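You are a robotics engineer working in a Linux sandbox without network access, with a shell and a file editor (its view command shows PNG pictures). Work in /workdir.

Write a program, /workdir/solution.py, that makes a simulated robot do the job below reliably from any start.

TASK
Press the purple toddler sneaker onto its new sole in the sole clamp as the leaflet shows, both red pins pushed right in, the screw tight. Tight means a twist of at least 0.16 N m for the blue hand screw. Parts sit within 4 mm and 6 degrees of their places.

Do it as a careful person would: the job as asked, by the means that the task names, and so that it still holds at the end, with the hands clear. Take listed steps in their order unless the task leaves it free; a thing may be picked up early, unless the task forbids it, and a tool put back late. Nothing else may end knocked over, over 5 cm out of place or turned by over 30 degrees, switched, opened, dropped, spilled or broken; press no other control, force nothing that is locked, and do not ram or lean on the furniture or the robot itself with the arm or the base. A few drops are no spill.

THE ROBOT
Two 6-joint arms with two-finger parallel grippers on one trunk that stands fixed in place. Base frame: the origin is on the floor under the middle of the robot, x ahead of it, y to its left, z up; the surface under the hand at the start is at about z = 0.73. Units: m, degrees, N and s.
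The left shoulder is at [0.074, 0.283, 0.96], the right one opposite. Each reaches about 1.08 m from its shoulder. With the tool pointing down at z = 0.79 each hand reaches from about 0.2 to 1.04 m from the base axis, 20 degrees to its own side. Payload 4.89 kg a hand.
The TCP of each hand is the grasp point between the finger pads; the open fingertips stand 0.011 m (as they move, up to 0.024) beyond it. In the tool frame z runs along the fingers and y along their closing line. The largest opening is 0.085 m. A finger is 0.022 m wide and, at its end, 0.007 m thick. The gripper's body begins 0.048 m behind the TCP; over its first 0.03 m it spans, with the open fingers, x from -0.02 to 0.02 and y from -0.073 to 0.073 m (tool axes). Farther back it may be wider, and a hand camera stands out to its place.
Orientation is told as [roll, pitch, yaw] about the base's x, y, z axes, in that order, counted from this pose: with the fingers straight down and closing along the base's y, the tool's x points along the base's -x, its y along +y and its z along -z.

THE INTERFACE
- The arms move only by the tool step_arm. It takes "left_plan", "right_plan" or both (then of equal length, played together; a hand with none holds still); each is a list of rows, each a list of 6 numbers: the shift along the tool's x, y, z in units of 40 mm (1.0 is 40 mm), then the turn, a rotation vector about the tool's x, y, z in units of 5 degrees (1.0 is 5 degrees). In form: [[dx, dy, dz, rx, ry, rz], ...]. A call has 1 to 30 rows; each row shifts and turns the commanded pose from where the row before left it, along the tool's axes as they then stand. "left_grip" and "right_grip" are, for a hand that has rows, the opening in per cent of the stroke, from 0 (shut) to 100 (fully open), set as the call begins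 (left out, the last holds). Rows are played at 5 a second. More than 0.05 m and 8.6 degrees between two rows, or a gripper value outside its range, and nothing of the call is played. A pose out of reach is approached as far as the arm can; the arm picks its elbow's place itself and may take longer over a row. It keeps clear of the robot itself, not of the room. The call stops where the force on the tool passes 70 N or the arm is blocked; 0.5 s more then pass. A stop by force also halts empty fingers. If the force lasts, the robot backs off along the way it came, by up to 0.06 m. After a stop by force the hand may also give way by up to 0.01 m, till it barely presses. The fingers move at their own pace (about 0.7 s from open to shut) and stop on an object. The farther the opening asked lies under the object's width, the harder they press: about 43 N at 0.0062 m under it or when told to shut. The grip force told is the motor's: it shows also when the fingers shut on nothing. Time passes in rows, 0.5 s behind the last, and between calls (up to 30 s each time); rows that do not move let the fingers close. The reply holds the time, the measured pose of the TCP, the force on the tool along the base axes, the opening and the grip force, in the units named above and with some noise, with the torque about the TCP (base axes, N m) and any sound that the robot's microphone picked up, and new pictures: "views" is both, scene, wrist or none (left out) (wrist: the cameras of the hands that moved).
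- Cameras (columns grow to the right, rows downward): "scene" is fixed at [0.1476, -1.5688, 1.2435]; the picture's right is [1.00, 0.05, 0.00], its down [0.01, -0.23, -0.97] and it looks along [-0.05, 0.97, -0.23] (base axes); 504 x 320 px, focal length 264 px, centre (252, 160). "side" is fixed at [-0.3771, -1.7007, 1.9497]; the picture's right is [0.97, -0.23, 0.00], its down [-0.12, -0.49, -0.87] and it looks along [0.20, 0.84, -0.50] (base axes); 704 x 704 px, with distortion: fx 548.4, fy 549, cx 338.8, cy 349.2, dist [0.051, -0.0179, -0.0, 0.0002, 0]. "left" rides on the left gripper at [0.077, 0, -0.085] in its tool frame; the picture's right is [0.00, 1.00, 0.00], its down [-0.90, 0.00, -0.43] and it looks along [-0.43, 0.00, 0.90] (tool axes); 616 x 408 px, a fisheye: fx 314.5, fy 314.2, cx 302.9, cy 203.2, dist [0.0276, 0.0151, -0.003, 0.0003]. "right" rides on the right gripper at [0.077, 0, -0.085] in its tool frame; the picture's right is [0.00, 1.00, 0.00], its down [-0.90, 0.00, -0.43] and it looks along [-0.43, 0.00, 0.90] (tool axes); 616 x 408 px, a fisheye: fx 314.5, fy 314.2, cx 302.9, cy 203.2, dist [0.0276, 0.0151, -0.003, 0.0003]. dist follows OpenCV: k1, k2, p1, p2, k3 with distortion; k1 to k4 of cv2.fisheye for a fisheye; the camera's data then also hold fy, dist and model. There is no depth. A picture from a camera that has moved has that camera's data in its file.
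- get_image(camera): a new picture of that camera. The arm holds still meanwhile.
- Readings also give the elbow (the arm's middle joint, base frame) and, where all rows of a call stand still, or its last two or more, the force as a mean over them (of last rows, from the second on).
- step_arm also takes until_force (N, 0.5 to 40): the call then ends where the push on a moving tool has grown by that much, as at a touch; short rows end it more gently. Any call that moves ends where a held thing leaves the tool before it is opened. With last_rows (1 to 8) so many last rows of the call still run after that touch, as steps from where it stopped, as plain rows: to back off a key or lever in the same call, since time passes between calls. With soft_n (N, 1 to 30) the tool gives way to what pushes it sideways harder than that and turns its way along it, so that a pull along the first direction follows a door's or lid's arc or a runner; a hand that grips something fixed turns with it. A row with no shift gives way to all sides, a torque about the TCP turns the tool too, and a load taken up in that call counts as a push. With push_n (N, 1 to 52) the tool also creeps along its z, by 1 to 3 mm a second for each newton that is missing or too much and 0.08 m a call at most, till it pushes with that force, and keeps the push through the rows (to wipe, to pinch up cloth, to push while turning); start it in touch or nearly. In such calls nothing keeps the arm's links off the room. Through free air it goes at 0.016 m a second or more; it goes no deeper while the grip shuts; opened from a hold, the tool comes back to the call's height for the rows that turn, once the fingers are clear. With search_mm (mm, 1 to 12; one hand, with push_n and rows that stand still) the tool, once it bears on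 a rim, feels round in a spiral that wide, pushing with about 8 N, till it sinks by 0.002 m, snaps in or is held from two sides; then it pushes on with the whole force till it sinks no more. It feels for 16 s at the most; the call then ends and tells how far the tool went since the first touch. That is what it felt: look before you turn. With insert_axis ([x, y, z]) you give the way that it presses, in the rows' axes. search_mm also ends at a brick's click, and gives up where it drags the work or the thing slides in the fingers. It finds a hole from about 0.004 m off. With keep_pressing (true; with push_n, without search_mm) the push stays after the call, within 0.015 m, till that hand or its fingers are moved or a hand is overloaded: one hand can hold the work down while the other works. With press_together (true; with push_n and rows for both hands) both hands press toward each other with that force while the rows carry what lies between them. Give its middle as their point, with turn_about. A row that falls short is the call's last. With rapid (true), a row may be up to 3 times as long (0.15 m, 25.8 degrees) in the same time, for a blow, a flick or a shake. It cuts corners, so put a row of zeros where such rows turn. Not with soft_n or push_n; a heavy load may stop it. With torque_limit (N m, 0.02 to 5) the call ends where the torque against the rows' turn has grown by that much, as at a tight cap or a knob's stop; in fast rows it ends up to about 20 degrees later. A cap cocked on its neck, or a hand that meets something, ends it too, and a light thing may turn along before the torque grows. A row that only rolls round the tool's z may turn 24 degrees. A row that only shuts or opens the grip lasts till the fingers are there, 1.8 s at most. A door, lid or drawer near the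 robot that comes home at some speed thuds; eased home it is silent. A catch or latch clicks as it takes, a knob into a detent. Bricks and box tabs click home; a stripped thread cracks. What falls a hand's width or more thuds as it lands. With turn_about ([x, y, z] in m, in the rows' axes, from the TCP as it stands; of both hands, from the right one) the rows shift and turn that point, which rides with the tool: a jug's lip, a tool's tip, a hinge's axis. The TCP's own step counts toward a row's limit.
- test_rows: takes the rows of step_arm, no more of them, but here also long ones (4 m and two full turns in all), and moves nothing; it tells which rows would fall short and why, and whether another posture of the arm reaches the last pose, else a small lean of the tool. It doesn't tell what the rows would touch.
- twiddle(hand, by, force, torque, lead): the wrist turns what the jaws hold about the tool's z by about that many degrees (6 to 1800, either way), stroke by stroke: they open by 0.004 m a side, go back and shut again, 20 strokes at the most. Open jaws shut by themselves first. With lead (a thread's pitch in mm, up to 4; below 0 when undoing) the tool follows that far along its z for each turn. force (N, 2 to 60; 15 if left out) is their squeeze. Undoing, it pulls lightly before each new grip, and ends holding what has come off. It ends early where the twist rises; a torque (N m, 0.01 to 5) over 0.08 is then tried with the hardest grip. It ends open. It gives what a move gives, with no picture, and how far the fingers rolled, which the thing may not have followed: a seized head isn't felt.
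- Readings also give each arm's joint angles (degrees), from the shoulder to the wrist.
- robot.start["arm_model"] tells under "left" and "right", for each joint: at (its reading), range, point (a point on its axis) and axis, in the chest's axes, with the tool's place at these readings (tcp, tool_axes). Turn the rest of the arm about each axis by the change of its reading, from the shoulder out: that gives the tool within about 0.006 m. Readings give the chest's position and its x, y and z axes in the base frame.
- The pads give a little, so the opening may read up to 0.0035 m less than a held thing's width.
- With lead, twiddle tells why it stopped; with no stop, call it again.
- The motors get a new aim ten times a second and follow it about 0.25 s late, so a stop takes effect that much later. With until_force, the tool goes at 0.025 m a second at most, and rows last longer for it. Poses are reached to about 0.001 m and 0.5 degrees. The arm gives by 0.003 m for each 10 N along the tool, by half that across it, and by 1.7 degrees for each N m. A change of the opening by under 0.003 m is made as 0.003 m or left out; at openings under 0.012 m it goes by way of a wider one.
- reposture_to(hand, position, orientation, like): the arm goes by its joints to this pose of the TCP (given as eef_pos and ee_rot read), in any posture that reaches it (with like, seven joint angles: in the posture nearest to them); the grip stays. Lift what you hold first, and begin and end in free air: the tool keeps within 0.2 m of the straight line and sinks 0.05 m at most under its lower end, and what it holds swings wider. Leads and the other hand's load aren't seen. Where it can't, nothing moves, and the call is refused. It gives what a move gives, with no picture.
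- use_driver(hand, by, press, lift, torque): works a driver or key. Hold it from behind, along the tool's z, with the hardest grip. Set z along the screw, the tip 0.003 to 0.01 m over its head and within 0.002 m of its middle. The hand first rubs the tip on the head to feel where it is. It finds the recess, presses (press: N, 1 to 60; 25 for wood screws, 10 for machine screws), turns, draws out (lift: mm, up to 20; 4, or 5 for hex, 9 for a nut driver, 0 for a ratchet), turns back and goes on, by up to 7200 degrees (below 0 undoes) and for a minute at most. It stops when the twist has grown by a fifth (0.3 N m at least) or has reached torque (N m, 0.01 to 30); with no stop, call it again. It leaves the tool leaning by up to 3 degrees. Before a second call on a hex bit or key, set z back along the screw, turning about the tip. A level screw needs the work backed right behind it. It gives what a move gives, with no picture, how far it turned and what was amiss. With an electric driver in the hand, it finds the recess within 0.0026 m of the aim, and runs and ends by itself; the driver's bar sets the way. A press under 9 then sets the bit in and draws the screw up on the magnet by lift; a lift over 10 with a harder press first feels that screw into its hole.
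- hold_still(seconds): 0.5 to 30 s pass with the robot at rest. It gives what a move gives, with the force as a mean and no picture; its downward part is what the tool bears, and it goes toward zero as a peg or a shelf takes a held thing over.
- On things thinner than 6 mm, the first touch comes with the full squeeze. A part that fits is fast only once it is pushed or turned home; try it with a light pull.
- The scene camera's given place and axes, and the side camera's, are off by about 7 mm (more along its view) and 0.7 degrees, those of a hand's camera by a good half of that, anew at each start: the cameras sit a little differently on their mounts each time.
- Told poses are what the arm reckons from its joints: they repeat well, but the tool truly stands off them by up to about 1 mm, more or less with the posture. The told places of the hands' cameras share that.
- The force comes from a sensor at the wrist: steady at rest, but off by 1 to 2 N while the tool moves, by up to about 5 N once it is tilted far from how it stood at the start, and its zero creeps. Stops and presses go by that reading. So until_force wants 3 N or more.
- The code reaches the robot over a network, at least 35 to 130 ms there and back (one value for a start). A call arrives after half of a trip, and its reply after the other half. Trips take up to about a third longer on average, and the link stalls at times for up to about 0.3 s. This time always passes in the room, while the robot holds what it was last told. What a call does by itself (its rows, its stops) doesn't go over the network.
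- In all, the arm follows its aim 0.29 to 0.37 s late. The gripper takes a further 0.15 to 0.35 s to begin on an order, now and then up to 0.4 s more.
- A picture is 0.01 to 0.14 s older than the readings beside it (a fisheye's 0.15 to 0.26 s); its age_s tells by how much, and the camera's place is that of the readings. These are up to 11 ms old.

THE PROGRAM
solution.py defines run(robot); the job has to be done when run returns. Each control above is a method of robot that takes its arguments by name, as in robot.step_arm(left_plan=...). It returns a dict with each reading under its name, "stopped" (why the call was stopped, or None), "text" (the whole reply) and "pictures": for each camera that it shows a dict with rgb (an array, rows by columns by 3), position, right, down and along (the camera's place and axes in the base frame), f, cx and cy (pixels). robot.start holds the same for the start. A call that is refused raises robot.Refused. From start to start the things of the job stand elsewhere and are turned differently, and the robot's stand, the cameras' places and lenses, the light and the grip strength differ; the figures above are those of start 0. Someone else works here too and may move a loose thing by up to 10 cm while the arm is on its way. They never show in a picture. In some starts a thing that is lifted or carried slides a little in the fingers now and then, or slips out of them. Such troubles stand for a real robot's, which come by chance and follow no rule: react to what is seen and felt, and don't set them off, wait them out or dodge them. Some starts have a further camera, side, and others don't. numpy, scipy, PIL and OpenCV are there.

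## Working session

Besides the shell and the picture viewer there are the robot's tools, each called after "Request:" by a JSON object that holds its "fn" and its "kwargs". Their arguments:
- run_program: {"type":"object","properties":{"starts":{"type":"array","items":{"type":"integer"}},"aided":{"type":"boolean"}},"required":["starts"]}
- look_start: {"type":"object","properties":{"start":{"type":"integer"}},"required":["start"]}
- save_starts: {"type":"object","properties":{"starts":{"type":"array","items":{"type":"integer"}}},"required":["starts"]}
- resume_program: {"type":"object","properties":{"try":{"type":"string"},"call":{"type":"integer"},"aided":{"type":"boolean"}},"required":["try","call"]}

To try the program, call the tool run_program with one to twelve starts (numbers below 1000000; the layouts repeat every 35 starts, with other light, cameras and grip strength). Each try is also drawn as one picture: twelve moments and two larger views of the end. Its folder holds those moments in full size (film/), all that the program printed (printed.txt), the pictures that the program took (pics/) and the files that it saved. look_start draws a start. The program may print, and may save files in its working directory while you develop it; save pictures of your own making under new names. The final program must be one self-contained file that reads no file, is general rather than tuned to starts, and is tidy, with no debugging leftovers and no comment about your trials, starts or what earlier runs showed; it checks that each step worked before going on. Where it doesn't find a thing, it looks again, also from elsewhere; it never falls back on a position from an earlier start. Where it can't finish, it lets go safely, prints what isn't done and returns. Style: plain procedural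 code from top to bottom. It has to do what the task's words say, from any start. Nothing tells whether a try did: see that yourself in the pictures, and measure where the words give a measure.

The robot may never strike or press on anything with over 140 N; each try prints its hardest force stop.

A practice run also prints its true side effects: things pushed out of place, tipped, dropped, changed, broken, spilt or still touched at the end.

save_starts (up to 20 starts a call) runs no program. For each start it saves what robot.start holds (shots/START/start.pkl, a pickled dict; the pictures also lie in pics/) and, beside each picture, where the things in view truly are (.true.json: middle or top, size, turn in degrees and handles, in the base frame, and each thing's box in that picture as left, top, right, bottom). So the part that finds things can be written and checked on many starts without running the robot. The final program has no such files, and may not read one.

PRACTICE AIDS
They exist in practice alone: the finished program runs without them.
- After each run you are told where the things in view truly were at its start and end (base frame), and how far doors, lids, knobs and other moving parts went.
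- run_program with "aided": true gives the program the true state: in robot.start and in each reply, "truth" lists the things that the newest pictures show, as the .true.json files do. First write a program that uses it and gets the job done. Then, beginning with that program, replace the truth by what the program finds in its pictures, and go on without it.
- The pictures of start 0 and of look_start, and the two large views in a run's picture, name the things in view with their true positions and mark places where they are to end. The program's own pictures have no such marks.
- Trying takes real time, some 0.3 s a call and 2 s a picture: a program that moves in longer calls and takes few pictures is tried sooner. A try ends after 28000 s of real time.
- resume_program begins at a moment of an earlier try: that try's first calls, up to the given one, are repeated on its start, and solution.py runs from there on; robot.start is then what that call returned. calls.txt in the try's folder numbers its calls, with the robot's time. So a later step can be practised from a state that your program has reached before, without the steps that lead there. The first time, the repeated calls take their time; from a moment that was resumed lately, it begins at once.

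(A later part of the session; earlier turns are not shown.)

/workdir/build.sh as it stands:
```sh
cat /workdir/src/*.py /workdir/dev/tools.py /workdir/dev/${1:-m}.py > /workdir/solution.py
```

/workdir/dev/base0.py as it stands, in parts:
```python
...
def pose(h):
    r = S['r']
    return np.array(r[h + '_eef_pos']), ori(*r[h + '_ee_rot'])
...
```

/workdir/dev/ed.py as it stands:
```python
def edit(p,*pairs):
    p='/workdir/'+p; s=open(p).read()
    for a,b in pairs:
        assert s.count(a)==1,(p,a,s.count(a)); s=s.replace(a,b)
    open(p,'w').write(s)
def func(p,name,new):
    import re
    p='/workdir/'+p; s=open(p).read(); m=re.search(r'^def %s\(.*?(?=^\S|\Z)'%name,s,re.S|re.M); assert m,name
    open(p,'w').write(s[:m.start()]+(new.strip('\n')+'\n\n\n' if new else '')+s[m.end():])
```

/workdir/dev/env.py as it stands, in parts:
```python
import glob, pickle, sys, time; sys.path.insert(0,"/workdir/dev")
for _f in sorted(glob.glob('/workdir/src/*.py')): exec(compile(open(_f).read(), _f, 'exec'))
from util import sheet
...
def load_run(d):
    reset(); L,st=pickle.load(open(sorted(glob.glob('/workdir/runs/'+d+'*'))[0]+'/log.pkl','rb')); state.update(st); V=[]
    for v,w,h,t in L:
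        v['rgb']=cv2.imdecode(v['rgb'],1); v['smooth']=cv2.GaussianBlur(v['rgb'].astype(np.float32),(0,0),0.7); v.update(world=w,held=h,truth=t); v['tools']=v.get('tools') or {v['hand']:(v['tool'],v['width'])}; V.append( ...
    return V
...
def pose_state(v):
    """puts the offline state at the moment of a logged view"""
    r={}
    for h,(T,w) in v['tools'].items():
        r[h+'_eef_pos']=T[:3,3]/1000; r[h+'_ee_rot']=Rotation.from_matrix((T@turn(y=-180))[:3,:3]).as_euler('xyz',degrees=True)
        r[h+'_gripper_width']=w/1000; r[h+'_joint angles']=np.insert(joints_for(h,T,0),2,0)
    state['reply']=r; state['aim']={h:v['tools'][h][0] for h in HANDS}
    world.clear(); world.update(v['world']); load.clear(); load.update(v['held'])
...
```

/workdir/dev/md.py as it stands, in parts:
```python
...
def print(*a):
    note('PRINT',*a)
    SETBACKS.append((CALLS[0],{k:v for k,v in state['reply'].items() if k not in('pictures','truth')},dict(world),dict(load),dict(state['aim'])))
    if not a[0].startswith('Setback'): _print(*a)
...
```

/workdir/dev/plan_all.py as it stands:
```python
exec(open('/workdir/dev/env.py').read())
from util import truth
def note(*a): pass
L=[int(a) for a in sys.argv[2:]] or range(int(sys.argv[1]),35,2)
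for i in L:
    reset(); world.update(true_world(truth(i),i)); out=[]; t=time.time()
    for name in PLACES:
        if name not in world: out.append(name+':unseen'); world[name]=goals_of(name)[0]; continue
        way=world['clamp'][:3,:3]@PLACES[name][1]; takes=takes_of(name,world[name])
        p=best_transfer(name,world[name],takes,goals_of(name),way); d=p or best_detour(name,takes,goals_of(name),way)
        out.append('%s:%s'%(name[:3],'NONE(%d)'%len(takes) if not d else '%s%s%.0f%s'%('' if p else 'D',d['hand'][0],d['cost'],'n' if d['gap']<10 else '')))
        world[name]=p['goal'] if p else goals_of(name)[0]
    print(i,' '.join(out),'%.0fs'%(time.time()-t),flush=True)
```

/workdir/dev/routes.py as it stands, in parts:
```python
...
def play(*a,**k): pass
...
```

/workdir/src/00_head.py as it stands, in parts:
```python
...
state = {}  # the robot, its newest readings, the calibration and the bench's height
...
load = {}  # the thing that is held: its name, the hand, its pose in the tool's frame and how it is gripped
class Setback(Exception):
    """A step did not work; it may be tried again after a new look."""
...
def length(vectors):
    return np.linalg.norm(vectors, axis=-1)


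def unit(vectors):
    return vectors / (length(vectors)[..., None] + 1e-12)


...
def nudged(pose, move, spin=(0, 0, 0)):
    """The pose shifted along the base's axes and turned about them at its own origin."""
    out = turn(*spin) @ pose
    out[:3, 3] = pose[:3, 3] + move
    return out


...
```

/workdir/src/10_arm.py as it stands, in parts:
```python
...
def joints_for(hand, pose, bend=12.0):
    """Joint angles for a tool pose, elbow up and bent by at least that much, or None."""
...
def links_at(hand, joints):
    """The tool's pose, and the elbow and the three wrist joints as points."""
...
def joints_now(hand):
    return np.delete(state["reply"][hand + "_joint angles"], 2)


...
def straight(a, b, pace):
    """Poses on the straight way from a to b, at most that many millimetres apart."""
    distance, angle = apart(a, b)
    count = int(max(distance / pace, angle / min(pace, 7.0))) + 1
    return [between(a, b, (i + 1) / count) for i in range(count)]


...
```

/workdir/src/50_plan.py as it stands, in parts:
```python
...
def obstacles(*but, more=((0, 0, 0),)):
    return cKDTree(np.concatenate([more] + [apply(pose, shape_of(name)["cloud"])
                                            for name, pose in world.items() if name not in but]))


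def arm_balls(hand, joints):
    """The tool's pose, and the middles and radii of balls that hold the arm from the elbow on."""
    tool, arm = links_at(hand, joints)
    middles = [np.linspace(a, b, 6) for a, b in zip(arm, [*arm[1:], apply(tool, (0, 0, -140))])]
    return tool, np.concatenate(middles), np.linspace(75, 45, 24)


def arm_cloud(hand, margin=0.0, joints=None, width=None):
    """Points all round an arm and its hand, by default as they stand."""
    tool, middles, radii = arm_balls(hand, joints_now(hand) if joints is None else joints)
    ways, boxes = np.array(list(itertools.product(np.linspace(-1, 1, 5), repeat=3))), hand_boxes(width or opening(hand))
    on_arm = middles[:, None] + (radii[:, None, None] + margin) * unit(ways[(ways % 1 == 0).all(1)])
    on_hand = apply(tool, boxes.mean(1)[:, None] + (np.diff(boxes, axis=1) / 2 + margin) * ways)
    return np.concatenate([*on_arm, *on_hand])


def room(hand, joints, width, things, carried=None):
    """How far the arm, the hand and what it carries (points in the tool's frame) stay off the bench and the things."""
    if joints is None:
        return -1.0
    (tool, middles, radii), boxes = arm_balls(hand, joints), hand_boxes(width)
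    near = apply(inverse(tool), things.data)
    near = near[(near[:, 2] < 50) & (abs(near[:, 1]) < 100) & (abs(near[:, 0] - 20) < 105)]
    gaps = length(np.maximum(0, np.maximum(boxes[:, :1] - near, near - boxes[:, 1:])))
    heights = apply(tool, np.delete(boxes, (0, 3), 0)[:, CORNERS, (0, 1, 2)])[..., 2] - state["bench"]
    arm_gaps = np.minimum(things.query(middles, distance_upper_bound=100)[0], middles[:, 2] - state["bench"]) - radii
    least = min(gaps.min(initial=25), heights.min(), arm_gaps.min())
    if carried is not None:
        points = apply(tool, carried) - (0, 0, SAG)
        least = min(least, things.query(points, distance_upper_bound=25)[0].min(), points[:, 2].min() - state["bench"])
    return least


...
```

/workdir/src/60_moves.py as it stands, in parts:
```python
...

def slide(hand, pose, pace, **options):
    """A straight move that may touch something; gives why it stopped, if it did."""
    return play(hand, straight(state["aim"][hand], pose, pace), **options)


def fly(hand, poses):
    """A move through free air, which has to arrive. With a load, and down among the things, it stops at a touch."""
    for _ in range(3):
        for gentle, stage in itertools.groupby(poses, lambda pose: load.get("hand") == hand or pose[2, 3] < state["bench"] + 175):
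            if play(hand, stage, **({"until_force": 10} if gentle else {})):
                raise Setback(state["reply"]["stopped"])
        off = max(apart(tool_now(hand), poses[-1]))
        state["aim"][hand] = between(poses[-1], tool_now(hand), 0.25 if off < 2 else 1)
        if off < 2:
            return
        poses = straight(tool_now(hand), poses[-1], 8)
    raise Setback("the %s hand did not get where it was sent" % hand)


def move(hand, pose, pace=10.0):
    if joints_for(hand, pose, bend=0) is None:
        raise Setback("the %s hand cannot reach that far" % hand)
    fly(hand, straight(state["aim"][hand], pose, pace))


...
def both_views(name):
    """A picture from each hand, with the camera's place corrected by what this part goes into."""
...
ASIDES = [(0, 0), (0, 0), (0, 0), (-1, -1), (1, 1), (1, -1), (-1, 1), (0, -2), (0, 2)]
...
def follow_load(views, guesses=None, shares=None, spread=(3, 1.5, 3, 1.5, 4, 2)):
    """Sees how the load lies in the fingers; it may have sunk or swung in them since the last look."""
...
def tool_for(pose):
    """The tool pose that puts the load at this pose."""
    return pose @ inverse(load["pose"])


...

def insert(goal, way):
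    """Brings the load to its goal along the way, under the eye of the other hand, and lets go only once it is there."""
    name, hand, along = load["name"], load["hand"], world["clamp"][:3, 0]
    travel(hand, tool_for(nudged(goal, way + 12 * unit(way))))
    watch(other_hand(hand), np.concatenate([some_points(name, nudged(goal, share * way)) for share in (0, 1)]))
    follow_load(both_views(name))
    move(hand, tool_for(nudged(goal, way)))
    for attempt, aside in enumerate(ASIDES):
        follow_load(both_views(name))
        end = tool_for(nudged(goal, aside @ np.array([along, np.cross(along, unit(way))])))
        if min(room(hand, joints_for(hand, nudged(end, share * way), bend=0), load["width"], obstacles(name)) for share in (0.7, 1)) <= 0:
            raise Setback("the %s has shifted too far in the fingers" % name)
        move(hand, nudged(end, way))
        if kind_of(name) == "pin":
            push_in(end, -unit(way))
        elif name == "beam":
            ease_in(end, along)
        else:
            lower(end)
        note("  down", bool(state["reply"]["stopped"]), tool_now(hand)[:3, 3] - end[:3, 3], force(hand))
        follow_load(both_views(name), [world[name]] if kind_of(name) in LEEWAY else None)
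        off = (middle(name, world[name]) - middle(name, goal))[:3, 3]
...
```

```bash
cd /workdir && cat > dev/x.py <<'E'
exec(open('/workdir/dev/env.py').read())
V=load_run('033_start93'); print(state['bench'],state['arm']['right'])
for i in (103,105):
    v=V[i]; pose_state(v); j=joints_now('right'); T,P=links_at('right',j); _,m,r=arm_balls('right',j)
    print(j,T[:3,3],T[:3,2]); print(P); print((m[:,2]-state['bench']-r).round(), room('right',j,15,obstacles('screw')))
R=[]
for d in sorted(glob.glob('runs/02[2678]_*')+glob.glob('runs/03*')):
    if not os.path.exists(d+'/log.pkl'): continue
    L,st=pickle.load(open(d+'/log.pkl','rb')); best=None
    for k,(v,w,h,t) in enumerate(L):
        for hand,(T,_) in (v.get('tools') or {}).items():
            j=joints_for(hand,T,0)
            if j is not None:
                P=links_at(hand,j)[1]
                if best is None or P[1,2]<best[0]: best=(P[1,2],d[5:],k,hand,P[1:,2],P[1,:2],j)
    if best: R.append(best)
for b in sorted(R,key=lambda b:b[0])[:14]: print(b[1:4],b[4].round(),b[5].round(),b[6].round())
E
python dev/x.py; ls runs/033_start93/film; sed -n '286,294p' runs/033_start93/calls.txt
```

```text
729.6109647668928 {'base': array([  60.2, -420.1,  960. ]), 'upper': np.float64(424.9406149029593), 'fore': np.float64(391.9459532290789), 'offset': np.float64(134.0012), 'wrist': np.float64(99.94828000000003), 'tool': np.float64(242.05105000000003)}
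[ 31.19  72.41  59.34 231.44 128.69  90.77] [810.8  14.  957.7] [ 0.98 -0.14  0.13]
[[ 406.75 -210.34 1088.38]
 [ 656.9   -58.93  827.39]
 [ 587.51   55.71  827.39]
 [ 573.13   47.    925.91]]
[284. 233. 182. 131.  80.  29.  31.  32.  33.  35.  36.  37.  38.  59.  80. 101. 122. 143. 145. 149. 153. 157. 161. 165.] 25.0
[ 30.87  75.61  57.92 234.18 127.39  90.26] [810.4  13.3 929.4] [ 0.98 -0.12  0.15]
[[ 413.48 -208.88 1065.6 ]
 [ 657.37  -63.06  795.64]
 [ 588.61   51.95  795.64]
 [ 572.76   42.47  893.87]]
[261. 208. 156. 103.  50.  -2.  -1.   0.   1.   3.   4.   5.   7.  28.  49.  70.  90. 111. 113. 117. 121. 126. 130. 134.] -2.4496395375495865
('026_start39', 100, 'right') [794. 794. 892.] [680.  45.] [ 37.  89.  28. 218. 145. -98.]
('033_start93', 104, 'right') [796. 796. 894.] [657. -63.] [ 31.  76.  58. 234. 127.  90.]
('031_start58', 104, 'right') [800. 800. 899.] [657. -48.] [ 32.  76.  56. 230. 132.  80.]
('022_start18', 105, 'right') [804. 804. 882.] [ 602. -371.] [   5.   62.   92.  206.  119. -159.]
('033_start88', 92, 'right') [806. 806. 885.] [ 601. -372.] [   5.   62.   93.  206.  119. -159.]
('033_start94', 82, 'right') [809. 809. 885.] [ 431. -260.] [  23.   56.  116.  222.  130. -152.]
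('027_start48', 222, 'left') [809. 809. 874.] [539. 446.] [ -3.  58. 104. 203.  41. 138.]
('026_start17', 145, 'right') [812. 812. 912.] [639.  21.] [ 37.  78.  49. 222. 150. -94.]
('028_start58', 112, 'right') [814. 814. 914.] [604. -40.] [ 35.  70.  68. 231. 135.  89.]
('032_start84', 106, 'right') [819. 819. 919.] [619. -89.] [ 31.  68.  71. 231. 121.  -0.]
('031_start72', 115, 'right') [823. 823. 923.] [617. -98.] [ 30.  67.  73. 231. 119.   8.]
('032_start81', 126, 'right') [823. 823. 923.] [651. -79.] [ 30.  71.  63. 225. 128. -90.]
('026_start44', 100, 'right') [823. 823. 923.] [619. -56.] [ 33.  70.  67. 228. 125.  89.]
('033_start82', 121, 'right') [823. 823. 923.] [616. -98.] [ 30.  67.  73. 230. 120.  -0.]
00_0s.png
01_27s.png
02_99s.png
03_139s.png
04_176s.png
05_264s.png
06_342s.png
07_503s.png
08_626s.png
09_773s.png
10_1087s.png
11_1182s.png
286 881.1 s step_arm
287 884.4 s step_arm
288 887.4 s step_arm
289 889.2 s step_arm
290 890.2 s step_arm
291 892.4 s step_arm
292 893.5 s step_arm
293 895.9 s step_arm
294 902.2 s step_arm
```

View /workdir/runs/033_start93/film.png

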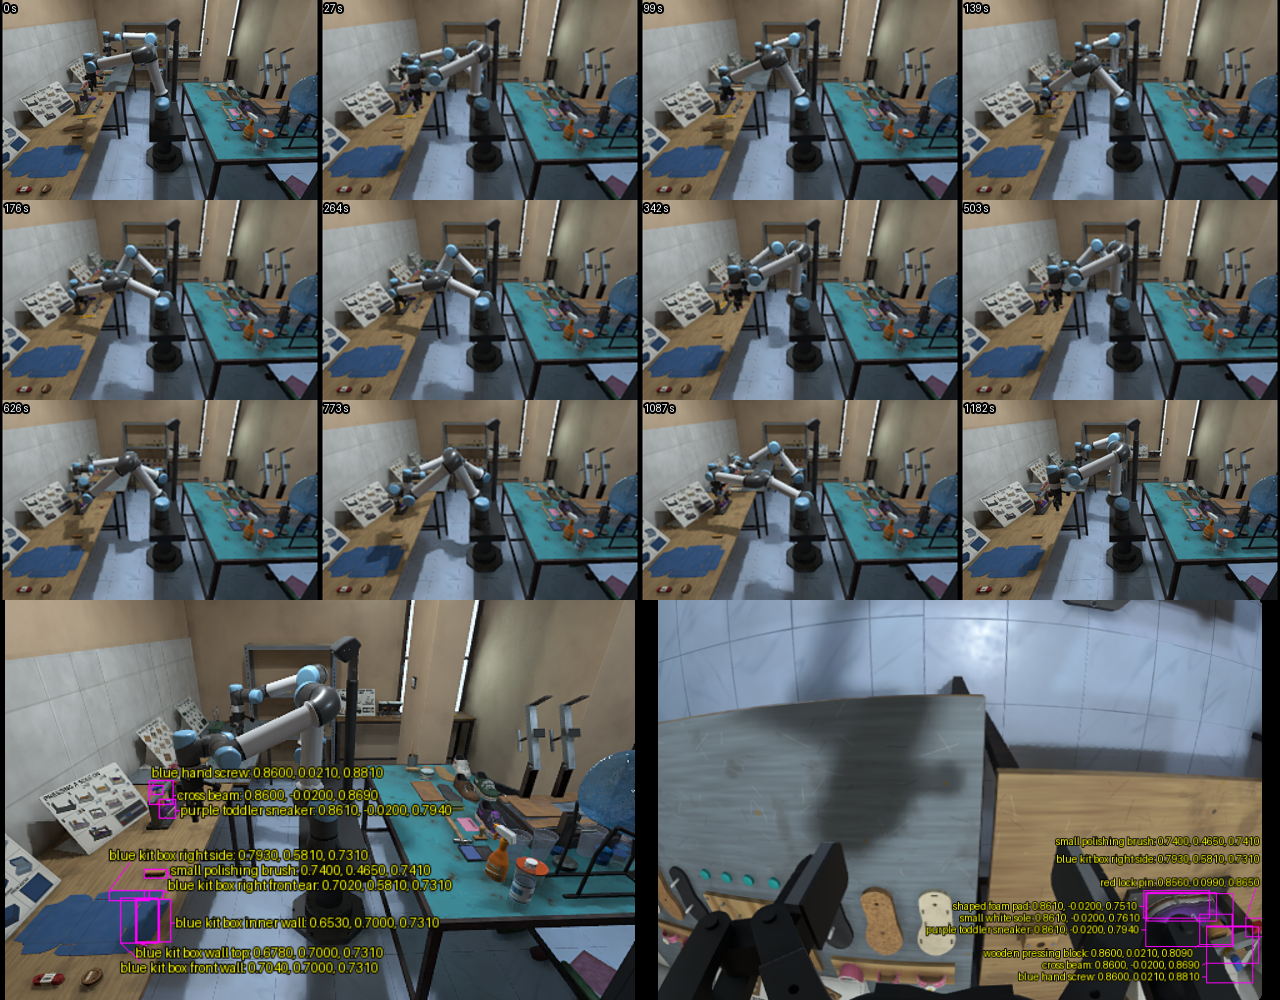

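```bash
cd /workdir && sed -n '/SNAP pad/,/SNAP sole/p' runs/033_start95/notes.txt | sed 's/array//g; s/  */ /g' | cut -c1-130; cat > dev/x.py <<'E'
exec(open('/workdir/dev/env.py').read())
for c,r,w,l,aim in pickle.load(open('runs/033_start95/setbacks.pkl','rb'))[:3]:
    print(c,{k[5:]:r[k] for k in r if k.startswith('left') and 'j' not in k and 'elb' not in k},l.get('name'))
E
python dev/x.py; cat dev/grips.py | head -20; ls finds | wc -l
```

```text
[c30 v13] SNAP pad wall 415 cpu 65
[c30 v13] plan pad True False 2.50 12.00 [ 0.17 -0.01 -0.98] [-0.01 -0.17 -0.98]
[c34 v14] pick pad left 0.43 [-0.1 -0.56 0. 0. 0. -0.2 ] 0.43 []
[c37 v15] between 0.46 None [ 0.46 -0.28 0.25]
[c38 v15] shut 52 40.00 16.30 [ 0.09 -0.03 2.12]
[c39 v16] load 0.48 0.75 [ 0.59 -0.61 -0.02 -0.18 -0.28 1.16] 40.00
[c45 v18] load 0.49 0.75 [ 1.83 0.48 -3.86 1.36 5.92 -1.29] 39.70
[c48 v20] load 0.47 0.75 [ 0.17 0.48 0.27 -0.09 0.29 0.03] 39.70
[c48 v20] PRINT Setback: the pad has shifted too far in the fingers wall 511 cpu 75
[c67 v23] find pad 0.49 [651.24 -20.04 730.3 0. 0. 90.29] []
[c67 v23] plan pad True False 1.59 12.00 [-0.01 -0.17 -0.98] [ 0.01 0.17 -0.98]
[c71 v24] pick pad right 0.50 [ 0.37 -0.65 0. 0. 0. -0.08] 0.50 []
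[c74 v25] between 0.43 None [0.1 0.05 0.2 ]
[c75 v25] shut 52 39.70 15.80 [0.48 0. 2.27]
[c76 v26] load 0.45 0.74 [ 1.07 -0.22 0.57 -0.03 -1.13 0.58] 39.70
[c83 v28] load 0.50 0.74 [-1.93 0.39 -1.6 1.07 0.76 -0.47] 39.70
[c86 v30] load 0.51 0.74 [ 0.04 -0.14 0.39 0.16 0.01 -0.06] 39.70
[c88 v30] TEXT STOP stopped in row 5 (right hand): the held thing left the tool; the commanded pose is now the measured one
[c88 v30] down True [-0.23 0.12 32.65] [-0.5 -0.3 -0.1]
[c90 v32] PRINT Setback: the pad is not in the fingers wall 676 cpu 100
[c103 v35] find pad 0.61 [860.28 -19.97 745.04 2.51 -2.18 -89.31] []
[c103 v35] SNAP sole wall 709 cpu 112
48 {'eef_pos': [0.859, 0.0107, 0.8137], 'ee_rot': [0.9, 15.6, 88.3], 'ft_force': [-0.4, -0.4, 1.0], 'mean force': [-0.42, -0.54, 0.92], 'ft_torque': [0.11, -0.09, 0.01], 'gripper_width': 0.0397, 'finger_force': 14.7} pad
90 {'eef_pos': [0.7401, 0.0497, 0.8682], 'ee_rot': [-0.4, -54.9, -29.5], 'ft_force': [2.6, 0.4, -0.8], 'mean force': [2.61, 0.32, -0.71], 'ft_torque': [-0.09, 0.01, -0.14], 'gripper_width': 0.0853, 'finger_force': 0.0} pad
122 {'eef_pos': [0.8588, 0.0082, 0.8149], 'ee_rot': [-1.1, 19.5, 88.1], 'ft_force': [-0.1, -3.4, 0.0], 'ft_torque': [0.29, -0.07, 0.03], 'gripper_width': 0.0496, 'finger_force': 37.4} sole
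import glob,re,sys
for d in sorted(glob.glob('/workdir/runs/'+sys.argv[1]+'*')):
    name=None; out={}
    try: L=open(d+'/notes.txt').read().split('\n')
    except: continue
    for l in L:
        m=re.search(r'\] pick (?:first |second )?(\w+)',l)
        if m: name=m.group(1)
        m=re.search(r'  shut (\S+) (\S+) (\S+)',l)
        if m: out.setdefault(name,[]).append([float(m.group(1)),float(m.group(3)),[float(m.group(2))]])
        if '  load' in l and name in out: out[name][-1][2].append(float(l.split()[-1]))
    f=lambda n:' '.join('%d:%.0fN(%.1f-%.1f)'%(w,F,min(o),max(o)) for w,F,o in out.get(n,[]))
    print(d[14:],'sole',out.get('sole',[[0,0]])[0][1],'| pad',f('pad'),'| sn',f('sneaker'))
308
```

```bash
cd /workdir && cp -r src src_033 && export OMP_NUM_THREADS=1 OPENBLAS_NUM_THREADS=1 && (python dev/plan_all.py 0 > /tmp/p0 & python dev/plan_all.py 1 > /tmp/p1; wait); cat /tmp/p0 /tmp/p1 | sort -n | sed 's/ [0-9]*s$//' > /tmp/before; python - <<'E'
exec(open('dev/ed.py').read())
edit('src/50_plan.py',
('''    arm_gaps = np.minimum(things.query(middles, distance_upper_bound=100)[0], middles[:, 2] - state["bench"]) - radii
''','''    arm_gaps = np.minimum(things.query(middles, distance_upper_bound=115)[0], middles[:, 2] - state["bench"]) - 1.2 * radii
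'''),
('''def arm_cloud(''','''def arm_height(hand, pose):
    """How far the arm is over the bench at this tool pose."""
    joints = joints_for(hand, pose, bend=0)
    if joints is None:
        return np.inf
    _, middles, radii = arm_balls(hand, joints)
    return (middles[:, 2] - radii).min() - state["bench"]


def arm_cloud('''))
func('src/60_moves.py','slide','''
def slide(hand, pose, pace, **options):
    """A straight move in which the hand may touch something, though never the arm; gives why it stopped, if it did."""
    start = state["aim"][hand]
    lowest = min(4, arm_height(hand, start) - 0.5)
    return play(hand, itertools.takewhile(lambda step: arm_height(hand, step) > lowest, straight(start, pose, pace)), **options)
''')
edit('src/60_moves.py',
('''    """A move through free air, which has to arrive. With a load, and down among the things, it stops at a touch."""
''','''    """A move through free air, which has to arrive.

    With a load, and down among the things, it stops at a touch. The force reading drifts as the tool tilts.
    """
'''),
('''            if play(hand, stage, **({"until_force": 10} if gentle else {})):
''','''            stage = list(stage)
            tilt = length(np.ptp([pose[2, :3] for pose in stage], axis=0))
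            if play(hand, stage, **({"until_force": float(10 + 6 * tilt)} if gentle else {})):
'''),
('''def insert(''','''def offer(goal, way):
    """Looks at the load and lines it up with its way in; gives the tool pose at the end of that way."""
    name, hand = load["name"], load["hand"]
    follow_load(both_views(name))
    end, others = tool_for(goal), obstacles(name)
    gaps = [room(hand, joints_for(hand, nudged(end, share * way), bend=0), load["width"], others) for share in (0, 0.7, 1)]
    if gaps[0] < 0 or min(gaps[1:]) <= 0:
        raise Setback("the %s has shifted too far in the fingers" % name)
    move(hand, nudged(end, way))
    return end


def insert('''),
('''    follow_load(both_views(name))
    move(hand, tool_for(nudged(goal, way)))
    for attempt, aside in enumerate(ASIDES):
        follow_load(both_views(name))
        end = tool_for(nudged(goal, aside @ np.array([along, np.cross(along, unit(way))])))
        if min(room(hand, joints_for(hand, nudged(end, share * way), bend=0), load["width"], obstacles(name)) for share in (0.7, 1)) <= 0:
            raise Setback("the %s has shifted too far in the fingers" % name)
        move(hand, nudged(end, way))
''','''    offer(goal, way)
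    for attempt, aside in enumerate(ASIDES):
        end = offer(nudged(goal, aside @ np.array([along, np.cross(along, unit(way))])), way)
'''))
E
(python dev/plan_all.py 0 > /tmp/p0 & python dev/plan_all.py 1 > /tmp/p1; wait); cat /tmp/p0 /tmp/p1 | sort -n | sed 's/ [0-9]*s$//' > /tmp/after; diff /tmp/before /tmp/after; grep -c NONE /tmp/after
```

```text
19c19
< 18 pad:l4 sol:l2 sne:r0 blo:r0 bea:r1 fir:r1 sec:r2 scr:r6
---
> 18 pad:l4 sol:l2 sne:r0 blo:r0 bea:r1 fir:r1 sec:r2 scr:r7
29c29
< 28 pad:l1 sol:l2 sne:r0 blo:r1 bea:r1 fir:l1 sec:r1 scr:r7
---
> 28 pad:l1 sol:l2 sne:r0 blo:r2 bea:r1 fir:l1 sec:r1 scr:r7
0
```

```bash
cd /workdir && export OMP_NUM_THREADS=1 OPENBLAS_NUM_THREADS=1; sed "s#/workdir/src/#/workdir/src_033/#" dev/env.py > /tmp/env_old.py; sed "s#/workdir/dev/env.py#/tmp/env_old.py#" dev/tplan.py > /tmp/tplan_old.py; (timeout 550 python dev/tplan.py 100 > /tmp/t1 2>&1 & timeout 550 python /tmp/tplan_old.py 100 > /tmp/t0 2>&1; wait); paste <(awk '{print $1,$2,$3,$4,$5}' /tmp/t0) <(awk '{print $4,$5}' /tmp/t1) | head -50
```

```text
score 0.6218262850878893   	 
021_start14_034 sole 157 754 handover	748 handover
score 0.6291272843519738   	 
021_start16_132 sole 156 1307 handover	1305 handover
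score 0.5826363203114684   	 
021_start24_046 sole 137 0 drag	0 drag
score 0.5965547379745937   	 
021_start8_017 pad 161 1002 handover	996 handover
score 0.535002391707965   	 
021_start8_023 pad 161 979 handover	965 handover
score 0.5733483589338624   	 
021_start8_049 pad 150 714 handover	707 handover
score 0.3784633130533546   	 
022_start17_043 sneaker 170 1904 handover	1901 handover
score 0.4705061154519057   	 
025_start25_100 block 180 873 direct	863 direct
score 0.5958844389904963   	 
025_start26_034 sole 155 430 handover	430 handover
score 0.3776567772151676   	 
025_start26_090 block 180 2021 direct	2010 direct
score 0.5180017416890279   	 
025_start27_140 first pin 180 244	180 237
score 0.4936705288749062   	 
025_start27_146 first pin 180 1290	180 1278
score 0.4681239898578464   	 
025_start27_161 second pin 180 146	180 144
score 0.4481342525569727   	 
025_start27_164 second pin 180 69	180 69
score 0.3939528383201849   	 
025_start27_170 second pin 180 590	180 574
score 0.4563989923645455   	 
025_start27_176 second pin 180 737	180 717
score 0.43549594118928847   	 
025_start27_193 screw 180 38 detour	34 detour
score 0.3739184369789112   	 
025_start27_196 screw 180 204 detour	193 detour
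score 0.3861423288693383   	 
025_start27_202 screw 180 169 detour	169 detour
```

```bash
cd /workdir && sh build.sh m && python -m py_compile solution.py
```

```text
(no output)
```

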